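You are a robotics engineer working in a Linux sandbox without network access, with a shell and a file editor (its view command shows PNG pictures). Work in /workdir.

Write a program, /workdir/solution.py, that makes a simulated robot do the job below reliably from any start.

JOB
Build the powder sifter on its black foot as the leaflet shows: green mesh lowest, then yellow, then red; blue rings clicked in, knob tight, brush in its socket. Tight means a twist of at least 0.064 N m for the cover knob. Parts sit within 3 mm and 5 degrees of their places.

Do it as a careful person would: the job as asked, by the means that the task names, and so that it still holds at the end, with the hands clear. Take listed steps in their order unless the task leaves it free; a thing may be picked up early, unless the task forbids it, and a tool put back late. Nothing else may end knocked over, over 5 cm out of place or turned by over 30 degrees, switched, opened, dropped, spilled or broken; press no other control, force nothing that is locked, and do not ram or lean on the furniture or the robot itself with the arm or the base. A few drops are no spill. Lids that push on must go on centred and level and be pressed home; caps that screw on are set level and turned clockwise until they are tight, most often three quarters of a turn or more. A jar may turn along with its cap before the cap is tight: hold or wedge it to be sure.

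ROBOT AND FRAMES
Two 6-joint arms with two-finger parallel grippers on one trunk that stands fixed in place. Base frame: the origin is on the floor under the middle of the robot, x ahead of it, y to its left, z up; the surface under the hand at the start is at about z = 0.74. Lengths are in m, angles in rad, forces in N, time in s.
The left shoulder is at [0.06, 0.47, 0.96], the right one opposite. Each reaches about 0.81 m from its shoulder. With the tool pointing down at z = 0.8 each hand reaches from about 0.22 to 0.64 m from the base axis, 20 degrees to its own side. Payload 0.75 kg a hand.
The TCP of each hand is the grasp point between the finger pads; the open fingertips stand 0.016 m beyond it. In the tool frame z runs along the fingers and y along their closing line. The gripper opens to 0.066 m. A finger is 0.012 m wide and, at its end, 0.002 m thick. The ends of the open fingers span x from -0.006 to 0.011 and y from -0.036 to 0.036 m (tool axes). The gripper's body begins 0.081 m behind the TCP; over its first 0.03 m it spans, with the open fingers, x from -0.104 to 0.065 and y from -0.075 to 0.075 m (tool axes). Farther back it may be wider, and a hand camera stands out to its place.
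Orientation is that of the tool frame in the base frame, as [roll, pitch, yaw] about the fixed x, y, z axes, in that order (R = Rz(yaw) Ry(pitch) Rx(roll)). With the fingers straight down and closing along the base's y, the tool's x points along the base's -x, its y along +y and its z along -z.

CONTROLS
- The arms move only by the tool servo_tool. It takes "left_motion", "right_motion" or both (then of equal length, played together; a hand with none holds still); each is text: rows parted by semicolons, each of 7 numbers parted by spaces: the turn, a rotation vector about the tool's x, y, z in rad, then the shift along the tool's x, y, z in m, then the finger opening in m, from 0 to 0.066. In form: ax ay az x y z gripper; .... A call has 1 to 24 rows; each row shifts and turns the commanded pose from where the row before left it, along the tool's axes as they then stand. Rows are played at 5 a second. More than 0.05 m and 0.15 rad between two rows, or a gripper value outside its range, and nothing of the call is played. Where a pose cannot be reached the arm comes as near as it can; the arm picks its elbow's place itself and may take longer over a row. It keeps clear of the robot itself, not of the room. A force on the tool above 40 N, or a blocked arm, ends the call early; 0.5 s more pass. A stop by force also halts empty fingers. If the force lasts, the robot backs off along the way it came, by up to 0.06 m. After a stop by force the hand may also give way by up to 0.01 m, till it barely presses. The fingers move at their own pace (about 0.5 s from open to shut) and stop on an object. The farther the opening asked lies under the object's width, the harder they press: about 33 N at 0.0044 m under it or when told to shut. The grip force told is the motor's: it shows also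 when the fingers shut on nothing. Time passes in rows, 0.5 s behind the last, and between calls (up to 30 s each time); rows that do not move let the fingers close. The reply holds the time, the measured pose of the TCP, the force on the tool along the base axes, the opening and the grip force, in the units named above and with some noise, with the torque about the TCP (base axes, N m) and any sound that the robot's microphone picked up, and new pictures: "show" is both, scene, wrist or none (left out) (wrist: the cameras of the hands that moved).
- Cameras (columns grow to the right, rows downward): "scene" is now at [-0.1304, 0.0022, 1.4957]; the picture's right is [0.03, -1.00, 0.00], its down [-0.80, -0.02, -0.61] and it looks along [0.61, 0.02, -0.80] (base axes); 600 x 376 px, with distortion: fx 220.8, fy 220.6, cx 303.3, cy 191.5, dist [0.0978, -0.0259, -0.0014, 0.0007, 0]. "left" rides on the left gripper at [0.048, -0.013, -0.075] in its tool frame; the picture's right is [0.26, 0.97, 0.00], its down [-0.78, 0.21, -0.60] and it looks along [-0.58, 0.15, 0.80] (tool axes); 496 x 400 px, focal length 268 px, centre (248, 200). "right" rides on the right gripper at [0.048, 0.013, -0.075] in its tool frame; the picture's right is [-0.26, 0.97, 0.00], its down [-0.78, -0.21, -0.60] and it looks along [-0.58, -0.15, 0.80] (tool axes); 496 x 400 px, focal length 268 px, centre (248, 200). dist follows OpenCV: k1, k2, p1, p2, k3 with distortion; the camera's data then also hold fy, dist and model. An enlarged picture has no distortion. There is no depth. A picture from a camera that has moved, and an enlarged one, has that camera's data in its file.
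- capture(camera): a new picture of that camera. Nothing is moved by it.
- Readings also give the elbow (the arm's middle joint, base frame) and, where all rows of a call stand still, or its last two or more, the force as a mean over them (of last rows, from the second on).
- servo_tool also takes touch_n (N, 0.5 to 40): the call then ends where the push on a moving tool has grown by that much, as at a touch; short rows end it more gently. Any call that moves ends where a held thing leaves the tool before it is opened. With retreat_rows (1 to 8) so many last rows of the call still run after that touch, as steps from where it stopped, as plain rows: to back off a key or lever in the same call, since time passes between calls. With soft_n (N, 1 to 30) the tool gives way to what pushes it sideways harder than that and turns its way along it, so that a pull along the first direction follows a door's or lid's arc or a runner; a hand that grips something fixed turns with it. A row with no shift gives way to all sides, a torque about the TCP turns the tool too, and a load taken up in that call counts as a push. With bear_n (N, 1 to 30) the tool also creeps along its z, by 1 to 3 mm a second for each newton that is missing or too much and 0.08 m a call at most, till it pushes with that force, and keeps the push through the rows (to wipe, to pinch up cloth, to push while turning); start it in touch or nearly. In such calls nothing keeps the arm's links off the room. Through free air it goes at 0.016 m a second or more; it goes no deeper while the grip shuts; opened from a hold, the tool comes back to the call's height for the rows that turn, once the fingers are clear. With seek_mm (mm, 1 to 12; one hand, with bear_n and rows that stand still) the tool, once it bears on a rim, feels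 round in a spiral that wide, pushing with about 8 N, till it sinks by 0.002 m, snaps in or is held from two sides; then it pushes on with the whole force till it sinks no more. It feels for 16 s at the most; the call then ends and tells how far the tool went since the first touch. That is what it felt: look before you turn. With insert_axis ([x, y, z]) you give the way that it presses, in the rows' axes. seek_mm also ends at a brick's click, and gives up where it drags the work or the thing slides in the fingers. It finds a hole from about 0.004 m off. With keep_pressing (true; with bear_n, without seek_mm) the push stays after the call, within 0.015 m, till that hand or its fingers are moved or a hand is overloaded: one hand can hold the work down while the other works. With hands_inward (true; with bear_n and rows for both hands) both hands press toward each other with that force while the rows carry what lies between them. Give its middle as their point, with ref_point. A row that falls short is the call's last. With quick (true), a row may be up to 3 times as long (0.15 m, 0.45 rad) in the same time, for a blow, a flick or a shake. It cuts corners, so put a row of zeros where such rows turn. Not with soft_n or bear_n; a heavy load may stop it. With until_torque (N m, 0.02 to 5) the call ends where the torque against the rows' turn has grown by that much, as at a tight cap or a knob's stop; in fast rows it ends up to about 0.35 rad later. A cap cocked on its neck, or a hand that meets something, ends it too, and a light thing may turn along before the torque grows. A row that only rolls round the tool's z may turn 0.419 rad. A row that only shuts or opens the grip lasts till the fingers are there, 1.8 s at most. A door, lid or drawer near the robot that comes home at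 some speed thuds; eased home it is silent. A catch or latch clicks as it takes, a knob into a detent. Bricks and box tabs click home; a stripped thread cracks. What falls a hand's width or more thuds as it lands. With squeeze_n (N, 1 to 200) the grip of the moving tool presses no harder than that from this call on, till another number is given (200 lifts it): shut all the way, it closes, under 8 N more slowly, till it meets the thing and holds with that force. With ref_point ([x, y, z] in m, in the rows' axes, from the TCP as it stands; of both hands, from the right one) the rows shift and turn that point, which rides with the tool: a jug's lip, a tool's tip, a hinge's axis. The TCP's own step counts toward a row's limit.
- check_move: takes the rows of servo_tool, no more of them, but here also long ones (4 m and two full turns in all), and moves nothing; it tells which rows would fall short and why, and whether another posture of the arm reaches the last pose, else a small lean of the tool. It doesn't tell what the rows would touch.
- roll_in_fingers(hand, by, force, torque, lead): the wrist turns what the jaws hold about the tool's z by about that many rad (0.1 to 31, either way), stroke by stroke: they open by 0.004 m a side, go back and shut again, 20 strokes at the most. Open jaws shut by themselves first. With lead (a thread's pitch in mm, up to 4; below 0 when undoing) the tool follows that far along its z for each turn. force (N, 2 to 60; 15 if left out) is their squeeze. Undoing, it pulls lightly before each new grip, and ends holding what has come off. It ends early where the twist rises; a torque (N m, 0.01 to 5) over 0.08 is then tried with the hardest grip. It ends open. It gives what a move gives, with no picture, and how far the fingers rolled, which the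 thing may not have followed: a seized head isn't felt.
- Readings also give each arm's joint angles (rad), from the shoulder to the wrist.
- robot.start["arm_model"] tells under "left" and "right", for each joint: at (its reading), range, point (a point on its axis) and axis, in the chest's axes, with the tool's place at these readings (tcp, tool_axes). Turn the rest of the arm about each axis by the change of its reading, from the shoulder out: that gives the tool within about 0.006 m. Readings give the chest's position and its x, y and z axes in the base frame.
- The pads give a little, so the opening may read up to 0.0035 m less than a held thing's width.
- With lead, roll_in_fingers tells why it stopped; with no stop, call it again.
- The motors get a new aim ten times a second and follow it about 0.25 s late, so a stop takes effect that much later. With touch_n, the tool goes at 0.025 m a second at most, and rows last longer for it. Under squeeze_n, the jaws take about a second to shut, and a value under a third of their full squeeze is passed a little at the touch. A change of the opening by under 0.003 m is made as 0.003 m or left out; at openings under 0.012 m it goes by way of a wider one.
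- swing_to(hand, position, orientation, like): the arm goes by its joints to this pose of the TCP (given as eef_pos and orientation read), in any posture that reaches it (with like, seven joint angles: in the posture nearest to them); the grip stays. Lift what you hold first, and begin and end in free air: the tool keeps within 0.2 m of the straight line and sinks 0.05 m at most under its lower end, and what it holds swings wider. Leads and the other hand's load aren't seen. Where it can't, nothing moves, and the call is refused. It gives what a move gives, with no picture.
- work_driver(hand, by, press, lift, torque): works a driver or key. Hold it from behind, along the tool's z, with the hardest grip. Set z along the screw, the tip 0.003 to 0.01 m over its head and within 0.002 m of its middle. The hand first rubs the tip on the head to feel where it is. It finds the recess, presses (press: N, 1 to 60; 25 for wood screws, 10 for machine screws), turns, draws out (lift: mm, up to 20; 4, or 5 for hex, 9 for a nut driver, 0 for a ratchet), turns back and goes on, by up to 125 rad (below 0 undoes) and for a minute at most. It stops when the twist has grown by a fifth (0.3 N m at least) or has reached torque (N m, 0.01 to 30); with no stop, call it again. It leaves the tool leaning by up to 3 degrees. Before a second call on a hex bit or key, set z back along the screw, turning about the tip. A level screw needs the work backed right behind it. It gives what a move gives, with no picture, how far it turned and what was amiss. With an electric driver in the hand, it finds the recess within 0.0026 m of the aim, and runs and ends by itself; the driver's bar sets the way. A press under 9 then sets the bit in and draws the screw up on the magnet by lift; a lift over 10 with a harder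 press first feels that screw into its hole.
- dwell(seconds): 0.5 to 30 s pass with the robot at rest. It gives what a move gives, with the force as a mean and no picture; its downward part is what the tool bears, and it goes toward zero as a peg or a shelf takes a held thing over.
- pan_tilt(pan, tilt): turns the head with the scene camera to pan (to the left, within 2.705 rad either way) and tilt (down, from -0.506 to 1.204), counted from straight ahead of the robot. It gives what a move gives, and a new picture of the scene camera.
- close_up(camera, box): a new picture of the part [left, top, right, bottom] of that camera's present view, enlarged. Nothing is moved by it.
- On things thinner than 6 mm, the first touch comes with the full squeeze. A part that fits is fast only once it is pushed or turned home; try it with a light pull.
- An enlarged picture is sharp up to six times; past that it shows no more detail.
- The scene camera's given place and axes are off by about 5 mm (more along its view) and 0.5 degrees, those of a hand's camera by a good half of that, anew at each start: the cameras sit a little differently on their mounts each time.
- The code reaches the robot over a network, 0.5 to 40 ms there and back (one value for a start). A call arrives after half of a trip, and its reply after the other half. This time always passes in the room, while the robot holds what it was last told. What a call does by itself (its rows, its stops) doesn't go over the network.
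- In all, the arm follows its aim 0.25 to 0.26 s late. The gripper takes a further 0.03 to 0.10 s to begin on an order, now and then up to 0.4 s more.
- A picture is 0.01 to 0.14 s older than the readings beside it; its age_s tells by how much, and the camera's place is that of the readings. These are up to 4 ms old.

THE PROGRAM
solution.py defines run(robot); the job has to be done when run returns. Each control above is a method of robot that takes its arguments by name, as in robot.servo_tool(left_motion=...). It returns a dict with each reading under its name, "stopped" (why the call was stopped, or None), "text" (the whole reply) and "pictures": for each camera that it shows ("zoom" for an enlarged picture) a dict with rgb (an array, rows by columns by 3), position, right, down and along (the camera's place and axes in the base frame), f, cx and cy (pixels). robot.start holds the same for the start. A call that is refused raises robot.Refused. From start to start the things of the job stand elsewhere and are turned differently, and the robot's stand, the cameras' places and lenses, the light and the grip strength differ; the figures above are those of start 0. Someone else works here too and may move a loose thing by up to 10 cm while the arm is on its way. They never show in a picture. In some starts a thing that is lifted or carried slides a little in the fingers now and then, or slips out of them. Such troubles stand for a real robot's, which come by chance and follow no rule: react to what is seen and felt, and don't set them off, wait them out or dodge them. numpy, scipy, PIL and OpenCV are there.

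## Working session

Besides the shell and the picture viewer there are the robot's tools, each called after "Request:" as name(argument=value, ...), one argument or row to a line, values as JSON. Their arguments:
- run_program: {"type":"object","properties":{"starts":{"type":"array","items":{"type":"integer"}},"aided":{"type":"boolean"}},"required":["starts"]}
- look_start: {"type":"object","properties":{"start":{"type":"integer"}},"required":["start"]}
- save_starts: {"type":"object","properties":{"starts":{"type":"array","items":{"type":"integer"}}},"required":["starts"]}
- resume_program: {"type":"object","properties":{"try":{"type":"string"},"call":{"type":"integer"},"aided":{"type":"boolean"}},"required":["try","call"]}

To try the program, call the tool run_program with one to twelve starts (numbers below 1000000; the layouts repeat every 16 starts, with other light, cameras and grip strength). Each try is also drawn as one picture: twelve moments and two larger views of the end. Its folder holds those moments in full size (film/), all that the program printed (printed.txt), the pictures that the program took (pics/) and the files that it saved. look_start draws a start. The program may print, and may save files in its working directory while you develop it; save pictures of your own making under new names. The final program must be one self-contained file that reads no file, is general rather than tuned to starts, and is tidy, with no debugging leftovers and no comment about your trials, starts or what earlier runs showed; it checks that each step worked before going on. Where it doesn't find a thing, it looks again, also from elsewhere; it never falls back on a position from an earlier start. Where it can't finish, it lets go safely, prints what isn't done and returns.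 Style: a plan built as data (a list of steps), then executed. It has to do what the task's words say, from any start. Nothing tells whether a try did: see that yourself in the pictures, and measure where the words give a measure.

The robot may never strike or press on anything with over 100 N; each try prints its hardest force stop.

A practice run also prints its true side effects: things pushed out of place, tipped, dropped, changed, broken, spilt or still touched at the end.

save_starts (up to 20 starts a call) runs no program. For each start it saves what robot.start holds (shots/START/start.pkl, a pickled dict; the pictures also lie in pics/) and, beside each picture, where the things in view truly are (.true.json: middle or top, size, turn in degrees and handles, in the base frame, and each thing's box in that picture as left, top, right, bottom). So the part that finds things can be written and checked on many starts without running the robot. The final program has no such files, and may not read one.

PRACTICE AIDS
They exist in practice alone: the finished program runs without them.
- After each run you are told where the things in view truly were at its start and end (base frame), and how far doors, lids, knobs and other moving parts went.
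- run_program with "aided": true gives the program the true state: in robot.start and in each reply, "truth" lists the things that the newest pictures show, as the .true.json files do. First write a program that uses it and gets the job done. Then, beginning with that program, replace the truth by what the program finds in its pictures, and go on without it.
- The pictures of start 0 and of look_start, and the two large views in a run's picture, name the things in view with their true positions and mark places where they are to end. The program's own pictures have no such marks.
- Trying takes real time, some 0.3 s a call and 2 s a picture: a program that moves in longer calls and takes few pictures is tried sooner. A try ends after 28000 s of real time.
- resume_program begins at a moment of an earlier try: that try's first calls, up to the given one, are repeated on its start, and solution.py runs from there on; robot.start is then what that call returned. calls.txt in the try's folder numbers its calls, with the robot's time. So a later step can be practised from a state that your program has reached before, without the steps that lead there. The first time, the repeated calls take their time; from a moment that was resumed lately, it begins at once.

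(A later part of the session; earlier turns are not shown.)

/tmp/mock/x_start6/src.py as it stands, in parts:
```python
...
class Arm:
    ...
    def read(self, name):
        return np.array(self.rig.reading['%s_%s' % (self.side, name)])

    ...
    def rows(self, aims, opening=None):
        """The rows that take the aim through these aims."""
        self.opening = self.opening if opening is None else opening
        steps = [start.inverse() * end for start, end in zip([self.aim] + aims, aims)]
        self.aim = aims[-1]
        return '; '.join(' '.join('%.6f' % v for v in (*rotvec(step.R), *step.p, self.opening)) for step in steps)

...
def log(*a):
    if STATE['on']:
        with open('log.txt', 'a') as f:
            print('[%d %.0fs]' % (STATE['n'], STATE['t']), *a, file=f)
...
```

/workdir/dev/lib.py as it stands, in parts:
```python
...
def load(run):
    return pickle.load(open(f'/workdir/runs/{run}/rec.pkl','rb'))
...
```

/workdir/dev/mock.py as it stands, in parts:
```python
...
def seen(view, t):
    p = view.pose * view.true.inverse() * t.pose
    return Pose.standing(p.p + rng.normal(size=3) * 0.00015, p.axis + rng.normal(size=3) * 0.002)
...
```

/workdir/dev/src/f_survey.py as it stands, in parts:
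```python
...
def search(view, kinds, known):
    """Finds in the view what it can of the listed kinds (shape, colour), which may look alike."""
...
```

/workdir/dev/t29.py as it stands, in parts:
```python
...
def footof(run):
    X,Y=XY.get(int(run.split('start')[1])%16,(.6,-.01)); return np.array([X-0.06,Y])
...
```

```bash
cd /workdir/runs; grep -v -e ' option ' 021_start205/log.txt | awk -F'[][ ]' '$2>=836 && $2<=894' | cut -c1-210
```

```text
[836 957s]    fit#641 v279 cover p [ 0.5388 -0.0072  0.9245] d [0.9 0.  0.2] ax [-2.1  2.1] sc 0.52 n 157 err 0.15 0.16
[836 957s]    fit#642 v279 knob p [ 0.5386 -0.0068  0.9481] d [ 0.7 -0.4 -0.2] ax [-2.1  2.1] sc 0.57 n 113 err 0.38 0.14
[836 957s]    knob on cover [ 0.6724 -0.4062  0.5703] scores 0.52 0.57
[837 960s] STROKE 25 push 6 height 0.57 twist 0.177 drift [-0.7476 -0.7797 -0.    ] trim [4.     3.4293 0.    ]
[840 965s]    turned w 23.2 twist 0.137 [ 0.26 -0.1   0.15] [-3.9 -6.  12.6] lag [-10.479    0.7819  -5.6686] [ 1.1189  1.6933 -0.1699]
[843 967s]    fit#643 v280 cover p [ 0.5391 -0.0073  0.9246] d [-0.1  0.1  1. ] ax [-2.1  2.1] sc 0.46 n 163 err 0.16 0.16
[843 967s]    fit#644 v280 knob p [ 0.539  -0.0063  0.9479] d [ 0.7  0.1 -0.2] ax [-2.1  2.1] sc 0.57 n 116 err 0.36 0.14
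[843 967s]    knob on cover [0.7149 0.1359 0.3708] scores 0.46 0.57
[844 970s] STROKE 26 push 14 height 0.37 twist 0.137 drift [-0.3865 -0.2814 -0.    ] trim [4.     3.7022 0.    ]
[847 975s]    turned w 23.5 twist 0.326 [ 0.24 -0.13  0.34] [-4.3 -6.4 11.8] lag [-10.8553   0.3803  -6.2151] [0.6691 1.4686 0.3422]
[850 977s]    fit#645 v281 cover p [ 0.5392 -0.0073  0.9245] d [-0.3 -0.4  0.9] ax [-2.   2.2] sc 0.56 n 164 err 0.14 0.15
[850 977s]    fit#646 v281 knob p [ 0.5388 -0.0053  0.9475] d [ 0.4  1.  -0.3] ax [-2.   2.2] sc 0.48 n 117 err 0.39 0.14
[850 977s]    knob on cover [0.4262 1.052  0.1426] scores 0.56 0.48
[851 980s] STROKE 27 push 14 height 0.14 twist 0.326 drift [-0.5772  0.6467 -0.    ] trim [4.     3.8007 0.    ]
[854 985s]    turned w 12.6 twist 0.197 [0.09 0.01 0.2 ] [-5.8 -8.1 11. ] lag [-15.9703   2.5345  -9.2436] [0.177 1.954 0.822]
[855 987s]    TEXT servo_tool ['stopped in row 1 (right hand): the held thing left the tool; the commanded pose is now the measured one']
[855 987s] SETBACK the right arm was stopped at the knob
[860 993s]    fit#647 v282 cover p [ 0.5311 -0.0123  0.9197] d [1.1 0.7 0.7] ax [0.1 0.1] sc 0.38 n 244 err 0.51 0.26
[860 993s]    fit#648 v282 cover p [ 0.5311 -0.0123  0.9198] d [ 7.4 -3.   9.6] ax [0.1 0.1] sc 0.38 n 244 err 0.52 0.26
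[860 993s]    fit#649 v282 cover p [ 0.522  -0.0035  0.8929] d [ 6.5  0.2 -5.2] ax [-3.8 -4.7] sc 0.22 n 159 err 0.90 0.69
[861 993s]    fit#650 v283 cover p [ 0.5387 -0.0018  0.922 ] d [-0.3  0.2  0.3] ax [ 0.2 -0. ] sc 0.36 n 273 err 0.38 0.19
[862 993s]    fit#651 v284 knob p [ 0.5409 -0.0033  0.9445] d [ 1.  -0.9 -1.4] ax [0.4 0.1] sc 0.46 n 239 err 0.48 0.31
[862 993s]    fit#652 v284 knob p [ 0.5409 -0.0033  0.9445] d [ 3.7 -3.3  3.8] ax [0.4 0.1] sc 0.46 n 239 err 0.48 0.31
[862 993s]    fit#653 v284 knob p [ 0.5409 -0.0033  0.9445] d [ 1.6 -7.5  4.6] ax [0.4 0.1] sc 0.46 n 239 err 0.48 0.31
[862 993s] SEATED knob [ 1.3103 -0.9847 -0.9396] [0.4127 0.1488] 0.46297676516143715
[864 995s]    fit#654 v285 foot p [0.5483 0.0075 0.7559] d [-6.7  2.  -4.3] ax [0.5 0.2] sc 0.40 n 183 err 1.25 0.71
[864 995s]    fit#655 v285 foot p [ 0.564  -0.0078  0.7658] d [-1.1 -5.7 -7.2] ax [0.6 6.2] sc 0.20 n 141 err 5.00 1.52
[865 995s]    fit#656 v286 foot p [ 0.5401 -0.0021  0.7515] d [ 0.5  0.1 -0.5] ax [-0.1 -0.8] sc 0.50 n 278 err 0.22 0.22
[865 995s]    fit#657 v286 foot p [ 0.5401 -0.0021  0.7515] d [-3.3  1.7 -4.9] ax [-0.1 -0.8] sc 0.49 n 278 err 0.22 0.22
[866 995s]    fit#658 v287 knob p [ 0.5421 -0.0015  0.9443] d [ 1.3 -1.   0.2] ax [-0.6  0.4] sc 0.54 n 259 err 0.37 0.18
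[866 995s]    fit#659 v287 knob p [ 0.5421 -0.0009  0.9443] d [-2.9 -7.   0.5] ax [-0.7  0.2] sc 0.52 n 260 err 0.37 0.18
[866 995s]    fit#660 v287 knob p [ 0.5364 -0.0095  0.9438] d [ 1.1 -0.4 -0.3] ax [ 0.5 -0.4] sc 0.25 n 241 err 0.88 0.29
[866 995s]    OFFSET left [ 2.5307  0.7988 -7.1004] 0.5350133309712247 [0.362  0.1101 0.9682]
[870 1000s]    fit#661 v288 foot p [ 0.5394 -0.0024  0.7519] d [-0.2 -0.1 -0.1] ax [1.  0.6] sc 0.55 n 327 err 0.32 0.30
[870 1000s]    fit#662 v288 foot p [0.5647 0.0148 0.7624] d [10.9  7.2 -7.4] ax [-2.5  1.2] sc 0.23 n 83 err 1.46 2.25
[870 1000s]    fit#663 v288 foot p [ 0.5454 -0.0038  0.7398] d [-10.1  24.   -9.8] ax [0.2 0.7] sc 0.21 n 271 err 0.69 0.60
[871 1000s]    fit#664 v289 foot p [ 0.54   -0.002   0.7521] d [0.4 0.3 0.1] ax [-1.  -0.6] sc 0.49 n 329 err 0.21 0.20
[871 1000s]    fit#665 v289 foot p [ 0.54   -0.002   0.7521] d [-3.1 -2.2 -4.4] ax [-1.  -0.6] sc 0.49 n 329 err 0.21 0.20
[872 1000s]    fit#666 v290 knob p [ 0.5441 -0.0008  0.9443] d [ 3.9  2.2 -0.4] ax [ 0.2 -0.1] sc 0.61 n 239 err 0.35 0.19
[872 1000s]    fit#667 v290 knob p [ 0.533  -0.0058  0.9634] d [-5.3 -5.4  0.4] ax [-0.2  0.2] sc 0.35 n 206 err 0.44 0.37
[872 1000s]    fit#668 v290 knob p [ 0.5441 -0.0008  0.9443] d [-0.3  8.  -4.8] ax [ 0.2 -0.1] sc 0.61 n 239 err 0.35 0.19
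[872 1000s]    OFFSET right [ 4.4737  1.4862 -7.0896] 0.6131997217610375 [ 0.3772 -0.1217  0.9696]
[872 1000s] OFFSET [ 2.9453  0.4701 -0.    ]
[872 1000s] stroke right 13 lean 48
[875 1004s]    fit#669 v291 cover p [ 0.5401 -0.0094  0.9194] d [ 2.5  2.1 -1.1] ax [-3.9  2.8] sc 0.63 n 50 err 2.92 1.85
[875 1004s]    fit#670 v291 cover p [ 0.5573 -0.0221  0.9359] d [3.6 3.7 9.9] ax [1.3 6.4] sc 0.27 n 150 err 0.49 0.41
[875 1004s]    fit#671 v291 cover p [ 0.5432 -0.0085  0.9184] d [ 1.2 -3.2 -9.2] ax [-2.3  2.4] sc 0.66 n 52 err 2.18 1.46
[875 1004s]    fit#672 v291 knob p [ 0.5423 -0.0072  0.9479] d [0.3 0.1 0.5] ax [-2.3  2.4] sc 0.24 n 92 err 0.57 0.14
[875 1004s]    knob on cover [0.2874 0.0561 6.4859] scores 0.66 0.24
[875 1004s] SETBACK the knob is not seen on the cover
[878 1007s]    fit#673 v292 cover p [ 0.5302 -0.0113  0.9195] d [1.3 1.3 2.1] ax [-0.6  0.7] sc 0.37 n 243 err 0.52 0.26
[878 1007s]    fit#674 v292 cover p [ 0.5302 -0.0113  0.9195] d [ 7.5 -2.3 11.1] ax [-0.6  0.7] sc 0.37 n 243 err 0.53 0.26
[878 1007s]    fit#675 v292 cover p [0.556  0.0175 0.941 ] d [ 1.9 11.   8.7] ax [0.5 2.4] sc 0.22 n 256 err 0.60 0.40
[879 1007s]    fit#676 v293 cover p [ 0.5388 -0.0016  0.9223] d [-0.2  0.4  0.7] ax [ 0.1 -0.1] sc 0.36 n 273 err 0.38 0.19
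[880 1007s]    fit#677 v294 knob p [ 0.541  -0.0032  0.9445] d [ 1.  -0.8 -1.4] ax [0.4 0.2] sc 0.47 n 239 err 0.47 0.31
[880 1007s]    fit#678 v294 knob p [ 0.5409 -0.0032  0.9445] d [ 3.5 -3.1  3.3] ax [0.4 0.2] sc 0.47 n 239 err 0.47 0.31
[880 1007s]    fit#679 v294 knob p [ 0.541  -0.0019  0.9329] d [ 2.3 -7.  -5.5] ax [-3.5 -0.5] sc 0.21 n 183 err 1.00 0.84
[880 1007s] SEATED knob [ 1.3337 -0.9446 -0.9288] [0.395  0.1596] 0.46882013392262467
[882 1009s]    fit#680 v295 foot p [0.5484 0.0073 0.7553] d [-5.3  2.6 -4.1] ax [0.5 0. ] sc 0.42 n 199 err 0.98 0.61
[882 1009s]    fit#681 v295 foot p [ 0.5624 -0.0067  0.7691] d [-2.1 -5.1 -3.1] ax [0.2 6.7] sc 0.16 n 144 err 5.25 1.79
[882 1009s]    fit#682 v295 foot p [0.5468 0.0174 0.7497] d [ 2.1 -4.7  8.2] ax [-3.1  0.9] sc 0.21 n 146 err 1.40 1.78
[883 1009s]    fit#683 v296 foot p [ 0.5397 -0.0021  0.7518] d [ 0.1  0.2 -0.2] ax [ 0.  -0.6] sc 0.48 n 291 err 0.22 0.22
[883 1009s]    fit#684 v296 foot p [ 0.5397 -0.0021  0.7518] d [-3.   3.  -4.6] ax [-0.  -0.6] sc 0.48 n 291 err 0.22 0.22
[884 1009s]    fit#685 v297 knob p [ 0.5434 -0.0013  0.9443] d [ 2.5 -0.8  0.1] ax [-0.8  0.2] sc 0.53 n 257 err 0.37 0.18
[884 1009s]    fit#686 v297 knob p [ 0.5433 -0.0013  0.9443] d [-0.7 -5.9  0.3] ax [-0.8  0.2] sc 0.53 n 257 err 0.37 0.18
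[884 1009s]    fit#687 v297 knob p [ 0.5433 -0.0013  0.9443] d [ 2.9 -0.3 -4.6] ax [-0.8  0.2] sc 0.53 n 257 err 0.37 0.18
[884 1009s]    OFFSET left [ 3.7325  0.9892 -7.1334] 0.5331337544429526 [0.3625 0.1108 0.9683]
[888 1014s]    fit#688 v298 foot p [ 0.5392 -0.0023  0.752 ] d [-0.4 -0.   0. ] ax [0.9 0.5] sc 0.55 n 329 err 0.32 0.30
[888 1014s]    fit#689 v298 foot p [ 0.5392 -0.0023  0.752 ] d [-4.  -2.5 -4.4] ax [0.9 0.5] sc 0.55 n 328 err 0.32 0.31
[888 1014s]    fit#690 v298 foot p [0.5637 0.0164 0.7566] d [  9.7   8.9 -13.1] ax [ 0.6 -1.6] sc 0.28 n 82 err 1.37 2.36
[889 1014s]    fit#691 v299 foot p [ 0.54   -0.002   0.7521] d [-3.2 -2.2 -4.4] ax [-0.9 -0.5] sc 0.50 n 330 err 0.21 0.20
[889 1014s]    fit#692 v299 foot p [ 0.54   -0.0021  0.7521] d [0.3 0.2 0.1] ax [-0.9 -0.5] sc 0.50 n 330 err 0.21 0.20
[890 1014s]    fit#693 v300 knob p [ 0.5441 -0.0008  0.9443] d [ 4.   2.2 -0.5] ax [ 0.2 -0. ] sc 0.62 n 239 err 0.35 0.19
[890 1014s]    fit#694 v300 knob p [ 0.5316 -0.0071  0.9636] d [-6.8 -6.6  0. ] ax [-0.4 -0. ] sc 0.35 n 209 err 0.42 0.29
[890 1014s]    fit#695 v300 knob p [ 0.5441 -0.0008  0.9443] d [ 0.1  7.5 -5. ] ax [ 0.2 -0. ] sc 0.62 n 239 err 0.35 0.19
[890 1014s]    OFFSET right [ 4.5219  1.4977 -7.1275] 0.6235943144710673 [ 0.3774 -0.1212  0.9701]
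[890 1014s] OFFSET [ 3.6195  0.9442 -0.    ]
[890 1014s] stroke right 13 lean 48
[893 1018s]    fit#696 v301 cover p [ 0.5418 -0.0089  0.9188] d [ 4.2  2.6 -1.8] ax [-3.   2.4] sc 0.69 n 50 err 2.45 1.62
[893 1018s]    fit#697 v301 cover p [ 0.5586 -0.0192  0.9352] d [5.4 5.5 9.2] ax [1.2 7.9] sc 0.30 n 145 err 0.46 0.41
[893 1018s]    fit#698 v301 cover p [ 0.543  -0.0083  0.9185] d [ 0.5 -2.  -8.9] ax [-2.1  2.7] sc 0.66 n 50 err 3.19 1.75
[893 1018s]    fit#699 v301 knob p [ 0.5403 -0.0081  0.9435] d [ 0.1 -0.5 -4.2] ax [-3.   2.4] sc 0.30 n 89 err 0.59 0.14
[893 1018s]    knob on cover [-0.1265 -0.3037  1.8287] scores 0.69 0.30
[893 1018s] SETBACK the knob is not seen on the cover
```

```bash
cd /workdir/dev; cat t21.py; grep -A7 -e '] stroke' ../runs/021_start205/log.txt | head -12 | cut -c1-170; python t21.py 021_start205 669,641,645
```

```text
from lib import *
run=sys.argv[1]; rec=load(run)
S={s.name:s for s in (FOOT,SOCKET,PAN,FRAME,RING,MESH,SWEEPER,COVER,KNOB,BRUSH)}
ims=[]
for i in map(int,sys.argv[2].split(',')):
    v=getview(run,rec,i); 
    fits=[f for f in rec['fits'] if f['view']==i]
    items=[]
    for name in set(f['shape'] for f in fits):
        f=max([f for f in fits if f['shape']==name],key=lambda f:f['score'])
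        p=Pose(*f['pose'])
        if norm(p.p)<0.05: continue
        items.append((S[name],p)); print(i,name,p.p,f['score'])
        for h,hp in f['hiders']:
            if h=='cover': items.append((S[h],Pose(*hp)))
    v.blinds=[]
    im=draw(v,items,k=3,label='v%d'%i,gamma=0.6)
    H,W=im.shape[:2]; ims.append(im[H//4:H//4+700,W//2-350:W//2+350])
sheet(ims,int(sys.argv[3]) if len(sys.argv)>3 else 2)
[602 667s] stroke right 13 lean 48
[605 670s]    fit#536 v238 cover p [ 0.5553 -0.0237  0.9357] d [0.4 0.3 7.9] ax [-0.3  5.8] sc 0.29 n 134 err 0.77 0.39
[605 670s]    fit#537 v238 cover p [ 0.537  -0.0112  0.918 ] d [ 1.2  0.9 -0.7] ax [-1.6  2.5] sc 0.71 n 47 err 1.63 0.72
[605 670s]    fit#538 v238 cover p [ 0.5382 -0.0105  0.9177] d [ 1.6 -5.7 -5.8] ax [-0.8  3. ] sc 0.71 n 46 err 1.60 0.74
[605 670s]    fit#539 v238 knob p [ 0.5362 -0.0098  0.9467] d [ 0.1  0.2 -0.3] ax [-1.6  2.5] sc 0.59 n 92 err 0.43 0.14
[605 670s]    knob on cover [0.0635 0.1791 5.7398] scores 0.71 0.59
[606 670s]    fit#540 v239 cover p [ 0.5378 -0.0111  0.9177] d [ 0.8 -0.  -0.3] ax [-1.2  2.3] sc 0.72 n 49 err 1.02 0.50
[606 670s]    fit#541 v239 cover p [ 0.538  -0.011   0.9176] d [ 0.2 -7.3 -5.2] ax [-1.1  2.3] sc 0.71 n 49 err 1.30 0.60
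--
[872 1000s] stroke right 13 lean 48
[875 1004s]    fit#669 v291 cover p [ 0.5401 -0.0094  0.9194] d [ 2.5  2.1 -1.1] ax [-3.9  2.8] sc 0.63 n 50 err 2.92 1.85
[875 1004s]    fit#670 v291 cover p [ 0.5573 -0.0221  0.9359] d [3.6 3.7 9.9] ax [1.3 6.4] sc 0.27 n 150 err 0.49 0.41Traceback (most recent call last):
  File "/workdir/dev/t21.py", line 6, in <module>
    v=getview(run,rec,i);
  File "/workdir/dev/lib.py", line 7, in getview
    d=rec['views'][i]; v=View.__new__(View); v.rgb=cv2.imread(f'/workdir/runs/{run}/v%03d.png'%i)[...,::-1].copy(); v.size=np.array(v.rgb.shape[1::-1])
      ~~~~~~~~~~~~^^^
IndexError: list index out of range
```

```bash
cd /workdir/dev; python t21.py 021_start205 238,291,280,281
```

```text
238 knob [ 0.5362 -0.0098  0.9467] 0.5901989877869325
238 cover [ 0.537  -0.0112  0.918 ] 0.7086096177340071
291 knob [ 0.5423 -0.0072  0.9479] 0.2432512373777802
291 cover [ 0.5432 -0.0085  0.9184] 0.6619533350491256
280 knob [ 0.539  -0.0063  0.9479] 0.5674200679185069
280 cover [ 0.5391 -0.0073  0.9246] 0.4591442967963909
281 knob [ 0.5388 -0.0053  0.9475] 0.48103685628571946
281 cover [ 0.5392 -0.0073  0.9245] 0.5595511293897157
```

View /workdir/pics/m.png

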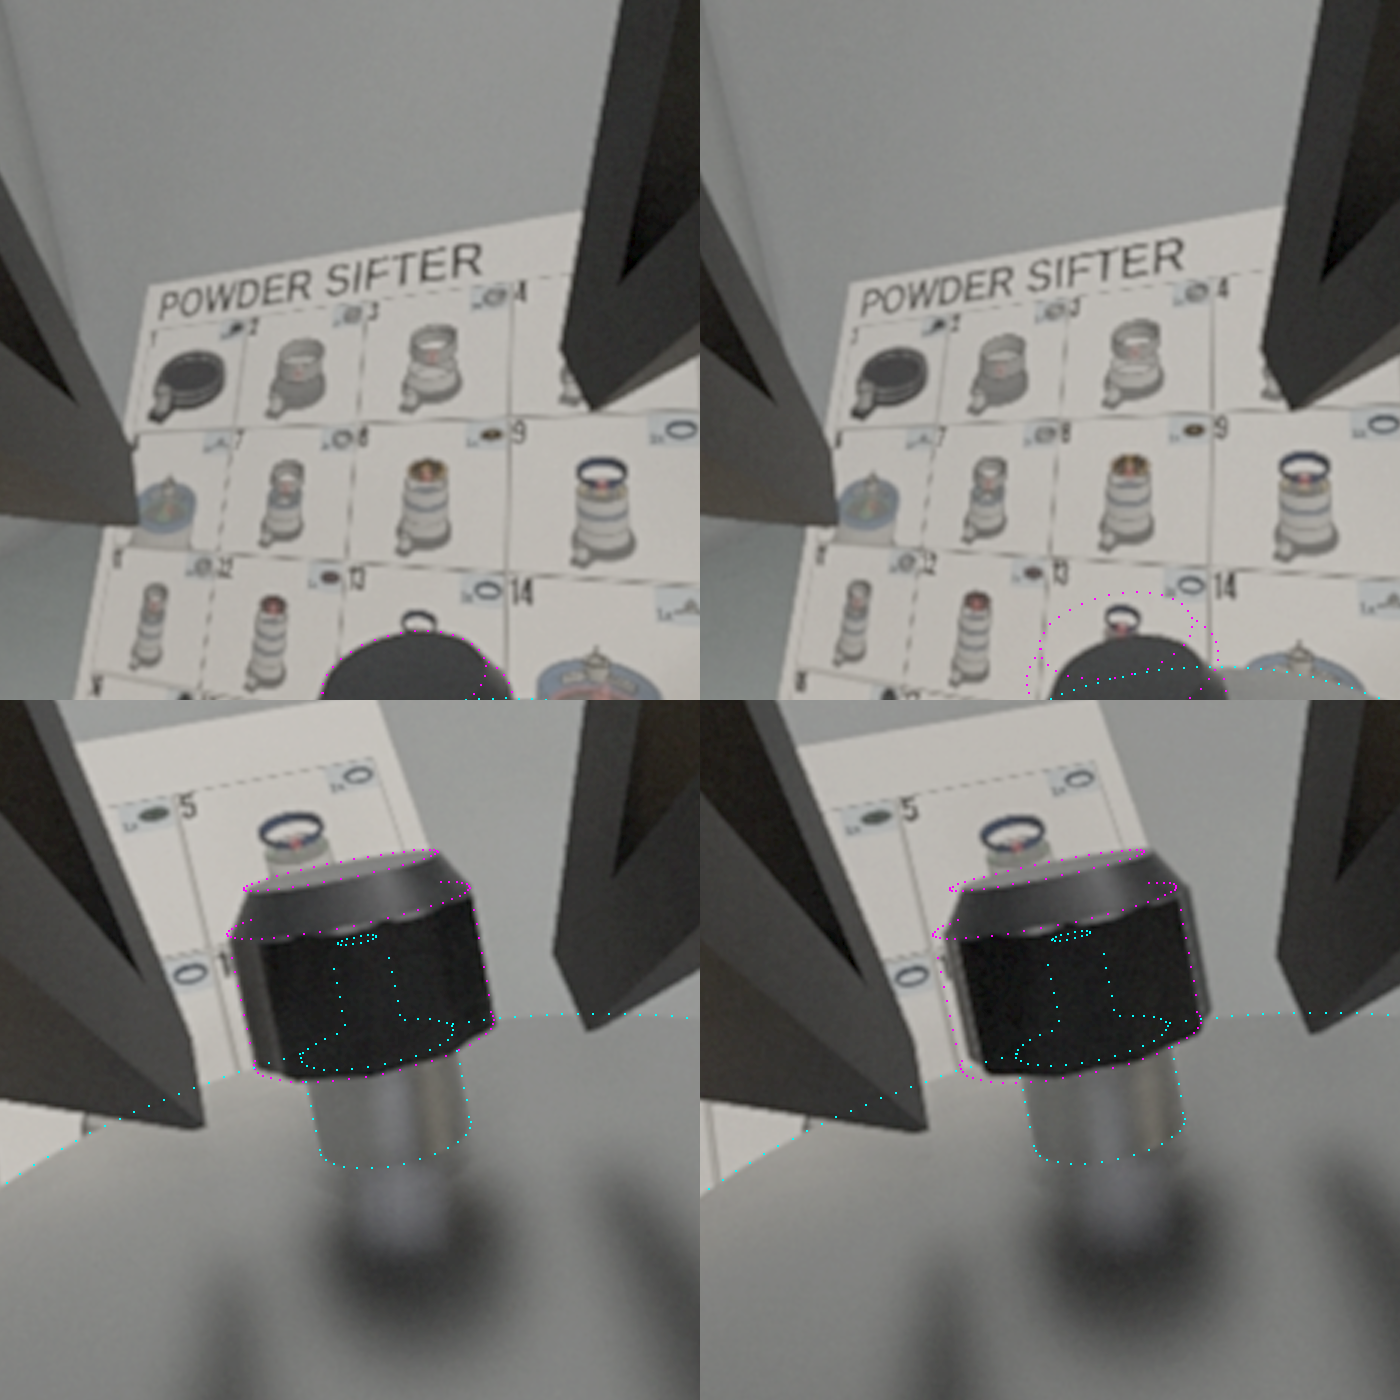

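```bash
cd /workdir/dev; cat > t30.py <<'E'
import sys,re,numpy as np
for run in sys.argv[1:]:
    L=open(f'/workdir/runs/{run}/log.txt').read().split('\n'); rows=[]
    for l in L:
        m=re.search(r'turned w (\S+) twist (\S+).*lag \[ *(\S+) +(\S+) +(\S+)',l)
        if m: t=[float(x.strip(']')) for x in m.groups()]
        m=re.search(r'STROKE \d+ push (\d+) height (\S+).*drift \[ *(\S+) +(\S+)',l)
        if m: rows.append([*map(float,m.groups()),*t])
    r=np.array(rows); a=r[r[:,0]<10]
    print(run,'n',len(a),'twist %.2f sd %.2f max %.2f w %.1f'%(np.median(a[:,5]),a[:,5].std(),a[:,5].max(),np.median(a[:,4])),'lag',np.median(a[:,6:],0).round(0),'drift',a[-1,2:4].round(1))
    print('     ',' | '.join('h%.2f t%.2f w%.0f d%.0f,%.0f'%(x[1],x[5],x[4],x[2],x[3]) for x in r[r[:,0]>10]))
E
python t30.py $(cd ../runs; ls -d 021_*)
```

```text
021_start200 n 39 twist 0.11 sd 0.03 max 0.21 w 24.1 lag [-5. -1. -3.] drift [ 1.1 -0.4]
      h0.38 t0.11 w25 d1,-2 | h0.27 t0.15 w24 d2,-2 | h0.20 t0.26 w24 d-0,-1 | h0.18 t0.29 w24 d0,-0 | h0.21 t0.29 w24 d2,1 | h0.23 t0.30 w24 d1,-0 | h0.16 t0.32 w24 d0,0
021_start201 n 21 twist 0.11 sd 0.02 max 0.15 w 24.6 lag [-0. -2. -1.] drift [-1.8 -0.6]
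      h0.19 t0.12 w25 d-3,-1 | h0.12 t0.26 w25 d-0,-0 | h0.05 t0.27 w23 d-2,-3 | h0.10 t0.26 w23 d-2,-2 | h0.08 t0.30 w24 d0,1
021_start202 n 20 twist 0.14 sd 0.04 max 0.17 w 24.5 lag [-0.  4. -1.] drift [ 0.2 -0.6]
      h0.38 t0.14 w24 d-1,-0 | h0.07 t0.15 w24 d-1,-0 | h0.08 t0.34 w24 d0,-2 | h0.05 t0.31 w24 d0,-1 | h0.08 t0.28 w24 d-0,-0 | h0.04 t0.27 w24 d-1,1
021_start203 n 18 twist 0.11 sd 0.02 max 0.17 w 24.4 lag [-2.  0. -1.] drift [3.7 0.3]
      h0.15 t0.10 w25 d4,-0 | h0.09 t0.27 w23 d1,1 | h0.09 t0.29 w23 d2,-1 | h0.12 t0.28 w23 d2,1 | h0.17 t0.27 w23 d4,-0 | h0.10 t0.28 w23 d2,-3 | h0.06 t0.28 w23 d2,2 | h0.06 t0.30 w23 d6,-0
021_start204 n 21 twist 0.10 sd 0.03 max 0.16 w 24.4 lag [ 0. -1. -6.] drift [-1.2  0.9]
      h0.13 t0.11 w23 d-1,-1 | h0.00 t0.29 w23 d-1,-2 | h0.09 t0.28 w23 d0,0 | h0.05 t0.27 w23 d-1,1
021_start205 n 25 twist 0.16 sd 0.03 max 0.22 w 24.1 lag [-7.  1. -3.] drift [-0.7 -0.8]
      h0.37 t0.14 w23 d-0,-0 | h0.14 t0.33 w24 d-1,1
021_start206 n 21 twist 0.07 sd 0.02 max 0.12 w 24.3 lag [ 0.  5. -4.] drift [-2.6 -0.3]
      h0.00 t0.24 w23 d-3,-0 | h0.00 t0.27 w23 d-3,-2 | h-0.04 t0.24 w23 d-4,-1 | h0.01 t0.25 w23 d-3,-2 | h-0.02 t0.30 w23 d-5,-1 | h-0.02 t0.26 w23 d-4,1 | h-0.07 t0.24 w23 d-5,-1 | h-0.01 t0.28 w24 d-4,-1 | h-0.06 t0.34 w23 d-6,0
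021_start208 n 17 twist 0.10 sd 0.03 max 0.17 w 24.8 lag [-2.  0. -1.] drift [ 2.3 -0.2]
      h0.22 t0.06 w23 d3,0 | h0.03 t0.10 w25 d2,-1 | h-0.17 t0.31 w23 d1,2 | h-0.09 t0.26 w23 d0,0 | h-0.13 t0.29 w23 d-0,-0
021_start209 n 26 twist 0.16 sd 0.03 max 0.23 w 24.4 lag [-5.  0. -1.] drift [ 0.6 -3.1]
      h0.22 t0.15 w23 d1,-2 | h0.20 t0.13 w25 d1,-5 | h0.17 t0.30 w23 d-0,-6 | h0.17 t0.15 w24 d-1,-6 | h0.13 t0.22 w25 d-1,-7 | h0.13 t0.28 w24 d0,-5 | h0.15 t0.24 w24 d1,-6 | h0.22 t0.30 w24 d-0,-5 | h0.12 t0.26 w23 d-0,-7
021_start213 n 18 twist 0.10 sd 0.02 max 0.14 w 24.1 lag [ 1. -2.  1.] drift [-0.   1.1]
      h-0.09 t0.10 w24 d0,-0 | h-0.04 t0.27 w23 d1,1 | h0.06 t0.28 w23 d0,-1 | h-0.05 t0.25 w23 d1,-1
021_start214 n 21 twist 0.11 sd 0.03 max 0.16 w 24.3 lag [ 2. -2. -0.] drift [ 1. -0.]
      h0.16 t0.18 w23 d1,0 | h0.06 t0.28 w23 d-2,-1 | h0.10 t0.28 w23 d-0,2 | h0.04 t0.29 w24 d2,1 | h0.10 t0.28 w24 d1,-1 | h0.04 t0.32 w24 d-1,-2 | h0.04 t0.28 w23 d0,1
021_start215 n 24 twist 0.11 sd 0.02 max 0.16 w 24.3 lag [-4. -0. -6.] drift [0.1 0.6]
      h0.28 t0.06 w25 d-0,1 | h0.14 t0.31 w23 d-1,-0 | h0.14 t0.28 w24 d-2,-1 | h0.15 t0.22 w25 d-0,1 | h0.11 t0.29 w23 d-1,-2 | h0.14 t0.24 w24 d-2,1 | h0.12 t0.24 w23 d-3,-2 | h0.15 t0.25 w23 d-1,2 | h0.15 t0.26 w24 d1,4
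```

```bash
cd /workdir/dev; cat > t31.py <<'E'
"""truth of the stack's offsets over time: t31.py RUN [fromstep]"""
import sys,re,numpy as np,pickle
from t29 import footof
np.set_printoptions(precision=0,suppress=True,linewidth=220)
def state(T,F):
    out={}
    for o in T or []:
        c=np.array(o['centre'])
        if np.hypot(*(c[:2]-F))<0.012:
            for key,name,z in (('pan','pan',.784),('f1','frame',.814),('f2','frame',.856),('f3','frame',.898),('cov','sifter cover',.938)):
                if name in o['name'] and abs(c[2]-z)<0.003: out[key]='%d,%d%s'%(*np.round((c[:2]-F)*1e3),'/t%d'%o['tilt'] if o['tilt'] else '')
    return out
for run in sys.argv[2:]:
    R=pickle.load(open(f'/workdir/runs/{run}/rec.pkl','rb')); F=footof(run); ev={}
    for l in open(f'/workdir/runs/{run}/log.txt'):
        m=re.match(r'\[(\d+) .*?\] +(STEP.*|SETBACK.*|press \d+|gap|SEATED|STROKE \d+|stroke|width|CENTRE|OFFSET|station)',l)
        if m: ev.setdefault(int(m.group(1)),[]).append(m.group(2))
    first=max(n for n,e in ev.items() if any(x.startswith(sys.argv[1]) for x in e))-8 if sys.argv[1]!='all' else 0
    print('==',run); last={}; seen=[]; prev=0
    for v in R['views']:
        for c in range(prev,v['call']): seen+=ev.get(c,[])
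        prev=v['call']; now={**last,**state(v['truth'],F)}
        if v['call']>=first and now!=last: print('  ',v['call'],'/'.join(seen[-3:]),'::',' '.join('%s %s'%x for x in now.items())); seen=[]
        last=now
E
python t31.py STROKE 021_start206 021_start204 021_start202 021_start214 021_start201; grep -v -e 'fit#' ../runs/021_start206/log.txt | tail -32 | cut -c1-170
```

```text
== 021_start206
   953 STROKE 26/STROKE 27/STROKE 28 :: pan -1,0 f2 -3,1 f1 -3,0 f3 -5,0 cov -5,0
   960 STROKE 29 :: pan -1,0 f2 -3,1 f1 -3,0 f3 -5,1 cov -6,1
   1014 gap/gap/gap :: pan -1,0 f2 -2,0 f1 -2,0 f3 -1,0 cov -2,0
   1020 gap :: pan -1,0 f2 -2,0 f1 -2,0 f3 -1,1 cov -2,0
== 021_start204
   902 STROKE 21/STROKE 22/STROKE 23 :: pan 0,-1 f2 0,-1 f1 0,0 f3 1,-1 cov 1,-1
   909 STROKE 24 :: pan 0,-1 f2 -2,-1 f1 -1,-1 f3 -2,-1 cov 0,-1
   914 STROKE 25/STEP brush :: pan 0,-1 f2 -2,-1 f1 -1,-1 f3 -2,-1 cov -3,-2
== 021_start202
   885 STROKE 22/STROKE 23/STROKE 24 :: pan -1,1 f2 -1,3 f1 -1,2 f3 0,2 cov 0,2
   892 STROKE 25 :: pan -1,1 f2 -1,3 f1 -1,2 f3 -2,3 cov -1,2
   898 STROKE 26/STEP brush :: pan -1,1 f2 -1,3 f1 -1,2 f3 -2,3 cov -2,2
== 021_start214
   885 STROKE 24/STROKE 25/STROKE 26 :: pan -1,-1 f2 -2,-1 f1 -2,0 f3 -2,-1 cov -2,0
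   892 STROKE 27 :: pan 0,-1 f2 -1,0 f1 -1,0 f3 -1,1 cov 0,2
== 021_start201
   949 STROKE 22/STROKE 23/STROKE 24 :: pan -1,-1 f2 -2,-4 f1 -1,-3 f3 -2,-3 cov -2,-2
   956 STROKE 25 :: pan -1,-1 f2 -1,-1 f1 -1,-1 f3 0,0 cov 0,1
[962 1164s] choice 1.2548539972651733
[962 1164s] plan left lean 36 [0.6    0.4288 0.7558] True
[970 1175s]    miss [-3.2682  1.4955 -4.6679] q [-0.168  0.89   1.042  0.667  1.372 -2.021]
[972 1178s]    miss [-1.1384 -0.8509 -2.0124] q [-0.176  0.888  1.059  0.681  1.367 -2.044]
[975 1180s]    at grasp [-0.6461 -0.3103 -0.4863] [-2.5  0.4  2.6]
[976 1182s]    width 0.0125
[978 1184s] REFUSED swing_to it found no way there; nothing moved
[987 1193s]    no sight see_twofold the socket is not seen in its place
[988 1193s]    gap [ -2.3716 -15.693  -69.1021] tilt [ 0.7749 -4.4076] [-6.3  8.6  0.9] w 12.5
[990 1196s]    no sight see_twofold the brush is not seen in the fingers
[991 1196s]    no sight see_twofold the brush is not seen in the fingers
[992 1196s]    gap [ -2.3095   2.3378 -41.8892] tilt [-0.1015  0.6859] [ 1.6 -1.6  3. ] w 12.5
[994 1200s]    no sight see_twofold the brush is not seen in the fingers
[995 1200s]    no sight see_twofold the brush is not seen in the fingers
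[996 1200s]    gap [ -1.6294   1.242  -34.9075] tilt [-0.2833  0.7484] [ 0.4 -0.8  2.9] w 12.5
[998 1204s]    no sight see_twofold the brush is not seen in the fingers
[999 1204s]    no sight see_twofold the brush is not seen in the fingers
[1000 1204s]    gap [ -0.1377   0.6334 -33.042 ] tilt [0.1133 0.5986] [ 0.4 -1.2  3.4] w 12.5
[1002 1205s]    no sight see_twofold the brush is not seen in the fingers
[1003 1205s]    no sight see_twofold the brush is not seen in the fingers
[1004 1205s]    gap [  0.493    0.6038 -26.6472] tilt [0.0924 0.508 ] [ 1.2 -0.1  3.6] w 12.5
[1006 1206s]    no sight see_twofold the brush is not seen in the fingers
[1007 1206s]    no sight see_twofold the brush is not seen in the fingers
[1008 1206s]    gap [  0.1406   1.5928 -25.3279] tilt [-0.0857  1.12  ] [-1.7  2.3  5.3] w 12.5
[1010 1209s]    no sight see_twofold the brush is not seen in the fingers
[1011 1209s]    no sight see_twofold the brush is not seen in the fingers
[1012 1209s]    gap [ -2.0244   4.4342 -24.7596] tilt [4.3352 1.0799] [-2.1  5.3 17.3] w 12.3
[1014 1211s]    no sight see_twofold the brush is not seen in the fingers
[1015 1211s]    no sight see_twofold the brush is not seen in the fingers
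[1016 1211s]    gap [ -1.7901   5.8607 -24.3181] tilt [10.7701 -0.6196] [-1.6  2.4 24.8] w 12.5
[1020 1217s] SEATED brush [ 0.9687  5.3453 -0.4808] [-3.0077 -2.4591] 0.6283192907903767
[1022 1221s] real time 2909
```

```bash
cd /workdir/dev; for s in 200 201 202 203 204 208 209 213 214 215; do echo "== $s"; sed -n '/STEP brush/,$p' ../runs/021_start$s/log.txt | grep -e ' gap ' -e SEATED | cut -d']' -f2- | tr -s ' ' | sed -E 's/([0-9]\.[0-9])[0-9]+/\1/g' | tail -n +2 | cut -c1-90; done; awk -F'[][ ]' '$2>=998 && $2<=1000' ../runs/021_start206/log.txt | cut -c1-170; cat t18.py
```

```text
== 200
 gap [ -0.2 2.1 -41.9] tilt [-0.2 1.1] [-0.1 -0.5 2.1] w 12.6
 gap [ 2.3 -1.2 -31.0] tilt [ 0.6 -0.4] [-7.5 10.3 0.6] w 12.6
 gap [ -1.0 0.7 -34.3] tilt [0.1 0.0] [ 2.1 -2.1 2.5] w 12.6
 gap [ -0.7 0.4 -27.2] tilt [0.1 0.2] [ 0.6 -1.1 3.3] w 12.6
 gap [ 0.0 0.5 -24.3 ] tilt [ 0.7 -0.1] [ 1.7 -1.8 3. ] w 12.6
 gap [ 1.2 -0.2 -5.4] tilt [2.9 0.2] [-1.1 0.8 2.9] w 12.6
 SEATED brush [-0.4 1.9 4.0] [ 0.3 -3.5] 0.6
 SEATED brush [ 2.4 -0.5 -0.7] [-0.1 -0.3] 0.6
== 201
 gap [ -1.2 3.3 -40.4] tilt [-4.4 1.4] [-2.5 3.5 3.1] w 12.5
 gap [ 2.1 -1.1 -33.7] tilt [ 4.1 -0.9] [ 1.8 -2.3 3.2] w 12.5
 gap [ 0.4 -0.9 -32.1] tilt [-2.2 0.4 ] [-4.2 6.5 1.9] w 12.5
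 gap [ -0.0 -2.4 -24.2] tilt [ 1.4 -0.5] [-1.7 2.4 1.9] w 12.5
 gap [ 1.2 -2.1 -5.2] tilt [ 3.2 -0.4] [-1.5 0.7 2.9] w 12.5
 SEATED brush [-0.3 2.7 -0.5] [-0.1 -0.0] 0.6
== 202
 gap [ -2.9 9.5 -46.8] tilt [-1.6 2.5] [ 0.2 -1.8 3.4] w 12.5
 gap [ 1.3 -1.3 -30.8] tilt [ 1.1 -0.9] [ 0.9 -0.6 3.6] w 12.5
 gap [ 0.1 -1.5 -31.4] tilt [ 1.0 -0.8 ] [-1.4 2.2 2.2] w 12.5
 gap [ -0.1 -0.6 -32.8 ] tilt [ 1.2 -0.9] [ 0.7 -2.1 3.4] w 12.5
 gap [ -0.4 -1.4 -26.2] tilt [ 1.1 -1.1] [-0.2 -0.9 5.4] w 12.5
 gap [ -0.6 -1.4 -25.9] tilt [ 0.9 -1.2] [-3.4 2.9 6.3] w 12.5
 gap [ 2.2 -4.4 -8.9] tilt [ 6.7 -3.5] [-2. 3.9 10. ] w 12.5
 SEATED brush [-0.4 4.5 1.8] [-1.9 -3.8] 0.6
== 203
 gap [ 0.9 3.9 -43.4] tilt [ 1.5 -1.0] [-1.5 1.9 2.8] w 12.5
 gap [ 0.4 2.0 -34.6] tilt [-0.1 0.2] [-2.1 4.8 3.1] w 12.5
 gap [ 0.5 0.8 -34.2] tilt [0.0 0.3] [0.9 0.7 2.4] w 12.5
 gap [ 0.6 1.6 -25.5 ] tilt [-2.5 2.7] [ 1.4 -2.8 3.5] w 12.5
 gap [ 0.0 0.5 -8.4] tilt [-2.7 2.8] [-2.7 3. 3.6] w 12.5
 gap [-1.3 -1.8 -2.9] tilt [-1.5 2.3] [0.1 2. 3. ] w 12.5
 SEATED brush [ 1.8 1.8 -0.4] [0.0 0.1] 0.6
== 204
 gap [ 2.5 10.8 -43.9] tilt [ 1.0 -0.4] [ 0.6 -0.6 3.1] w 12.6
 gap [ -0.7 1.5 -31.4] tilt [0.0 1.0] [-0.8 1.1 2.7] w 12.6
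 gap [ 0.0 -0.1 -33.4] tilt [0.0 0.9 ] [-2.6 5.5 2. ] w 12.6
 gap [ 0.0 1.1 -25.0] tilt [0.0 1.8] [0.2 1. 3.2] w 12.6
 gap [-1.6 2.0 -8.1 ] tilt [-4.6 3.4] [-1.7 2.2 5.2] w 12.6
 gap [-1.8 2.2 -7.7] tilt [-5.3 3.7 ] [ 1.1 -1.4 2.8] w 12.6
 SEATED brush [1.1 2.6 0.3] [-0.0 -0.1] 0.7
== 208
 gap [ 1.4 5.3 -42.6] tilt [ 2.7 -0.4] [-2. 5.2 2.3] w 12.5
 gap [ -0.6 1.2 -34.8] tilt [0.4 1.3] [ 1.5 -2.4 4.3] w 12.5
 gap [ -1.4 -0.7 -34.1] tilt [0.2 1.4] [-0.1 -1.5 3.3] w 12.5
 gap [ 0.9 -0.8 -32.0] tilt [0.5 1.2] [ 0.6 -2.3 3.5] w 12.5
 gap [ 0.4 -0.2 -25.0] tilt [0.6 1.3] [-0.1 0.1 2.9] w 12.5
 gap [-0.1 -1.4 -5.5] tilt [ 1.3 -0.0] [ 0.5 -1.2 3.5] w 12.5
 SEATED brush [1.1 1.3 0.1] [0.0 0.0] 0.6
== 209
 gap [ -0.0 5.4 -46.3] tilt [-2.4 1.9] [ 1.3 -1.3 3.8] w 12.5
 gap [ -0.6 -0.9 -31.8] tilt [-0.6 -0.1] [ 1. -3. 3.7] w 12.5
 gap [ 1.1 -0.7 -24.4] tilt [ 2.5 -0.7] [ 1.4 -1.5 3.6] w 12.5
 gap [ 1.7 -1.2 -6.4] tilt [ 3.5 -0.8] [ 1.5 -1.4 3.5] w 12.5
 SEATED brush [ 0.3 3.8 -0.3] [-0.0 -0.2] 0.6
== 213
 gap [ 0.2 4.1 -41.9] tilt [ 2.1 -0.9 ] [-5.1 7.9 1.7] w 12.7
 gap [ -0.8 0.6 -36.0] tilt [0.1 0.5 ] [ 1.6 -0.7 2.6] w 12.7
 gap [ -0.0 1.4 -25.2] tilt [0.3 0.6] [ 0.9 -1.8 2.5] w 12.7
 gap [ 0.7 -0.6 -6.3] tilt [ 1.5 -0.0] [0.4 1.1 4.2] w 12.7
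 SEATED brush [ 1.0 1.9 -0.1] [-0.0 -0.3] 0.6
== 214
 gap [ 0.0 8.0 -45.2] tilt [-2.4 1.4] [-0.5 -1.5 3.9] w 12.5
 gap [ 1.2 1.5 -33.0] tilt [0.6 0.0 ] [-0.1 -1. 3.7] w 12.5
 gap [ -0.6 0.3 -33.6] tilt [0.3 0.0] [-0.9 -1.1 2.5] w 12.5
 gap [ -0.0 -0.2 -25.4] tilt [ 0.7 -0.0] [ 0.7 -1.7 3.3] w 12.5
 gap [ 0.3 -1.4 -6.2] tilt [ 1.5 -0.5] [-0.2 -1.9 3.6] w 12.5
 SEATED brush [-0.4 1.9 3.3] [ 0.6 -2.9] 0.6
== 215
 gap [ -3.2 5.3 -45.6 ] tilt [-1.6 1.6] [ 0.8 -1. 3.5] w 12.6
 gap [ 0.2 2.2 -33.3] tilt [0.8 0.4] [0. 0. 1.8] w 12.6
 gap [ 2.0 1.8 -32.7] tilt [1.0 0.3] [ 1.3 -2.8 3.3] w 12.6
 gap [ 0.5 -0.9 -33.0] tilt [1.1 0.2] [-0.9 0.5 2.7] w 12.6
 gap [ 0.9 -0.8 -24.8] tilt [ 1.4 -0.0] [-2. 4.1 2.8] w 12.6
 gap [-1.0 0.9 -9.0] tilt [0.5 0.4] [ 1.6 -1.3 2.6] w 12.6
 gap [-0.9 1.0 -5.7] tilt [0.3 0.4] [ 0.7 -1. 3.6] w 12.6
 SEATED brush [-0.0 2.6 -0.2] [-0.0 -0.0] 0.6
[998 1204s]    fit#883 v347 brush p [-0.0003 -0.0005  0.0019] d [-0.3 -0.5  1.9] ax [1.  0.6] sc 0.40 n 65 err 0.84 1.28
[998 1204s]    fit#884 v347 brush p [ 0.0001 -0.0005  0.0019] d [-0.6 -0.4 -0.4] ax [0.9 0.6] sc 0.41 n 65 err 0.90 1.35
[998 1204s]    fit#885 v347 brush p [ 0.0002 -0.0006  0.0188] d [-4.6 -0.3  3.5] ax [ 7.2 -0.2] sc 0.24 n 49 err 2.72 4.60
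[998 1204s]    fit#886 v347 brush p [-0.005   0.0006 -0.0171] d [-0.5  1.4 -2. ] ax [ 4.4 -0.8] sc 0.38 n 58 err 1.11 2.16
[998 1204s]    no sight see_twofold the brush is not seen in the fingers
[999 1204s]    fit#887 v348 brush p [0.0009 0.0003 0.0022] d [0.9 0.3 2.2] ax [-0.4 -0.6] sc 0.39 n 59 err 0.80 1.43
[999 1204s]    fit#888 v348 brush p [0.001  0.0004 0.0022] d [ 0.2  0.5 -0.2] ax [-0.4 -0.7] sc 0.38 n 59 err 0.84 1.51
[999 1204s]    fit#889 v348 brush p [-0.0012 -0.002   0.0191] d [-5.6 -1.4  5. ] ax [5.3 1. ] sc 0.26 n 62 err 1.31 1.90
[999 1204s]    fit#890 v348 brush p [0.001  0.0004 0.0022] d [-1.2  0.7 -4.9] ax [-0.4 -0.7] sc 0.39 n 59 err 0.83 1.50
[999 1204s]    no sight see_twofold the brush is not seen in the fingers
[1000 1204s]    fit#891 v349 brush p [0.4552 0.0399 0.7996] d [-0.1  0.3 -0.3] ax [0.1 0.5] sc 0.54 n 88 err 1.19 0.52
[1000 1204s]    fit#892 v349 brush p [0.4552 0.0399 0.7995] d [-0.   2.8  4.4] ax [0.1 0.6] sc 0.54 n 88 err 1.19 0.53
[1000 1204s]    fit#893 v349 brush p [0.4552 0.0399 0.7995] d [-6.2  2.4  4.1] ax [0.2 0.6] sc 0.53 n 88 err 1.20 0.53
[1000 1204s]    gap [ -0.1377   0.6334 -33.042 ] tilt [0.1133 0.5986] [ 0.4 -1.2  3.4] w 12.5
from lib import *
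run=sys.argv[1]; rec=load(run)
S={s.name:s for s in (FOOT,SOCKET,PAN,FRAME,RING,MESH,SWEEPER,COVER,KNOB,BRUSH)}
ims=[]
for i in map(int,sys.argv[2].split(',')):
    v=getview(run,rec,i); ims.append(draw(v,[],label='v%d'%i))
sheet(ims,int(sys.argv[3]) if len(sys.argv)>3 else 3)
```

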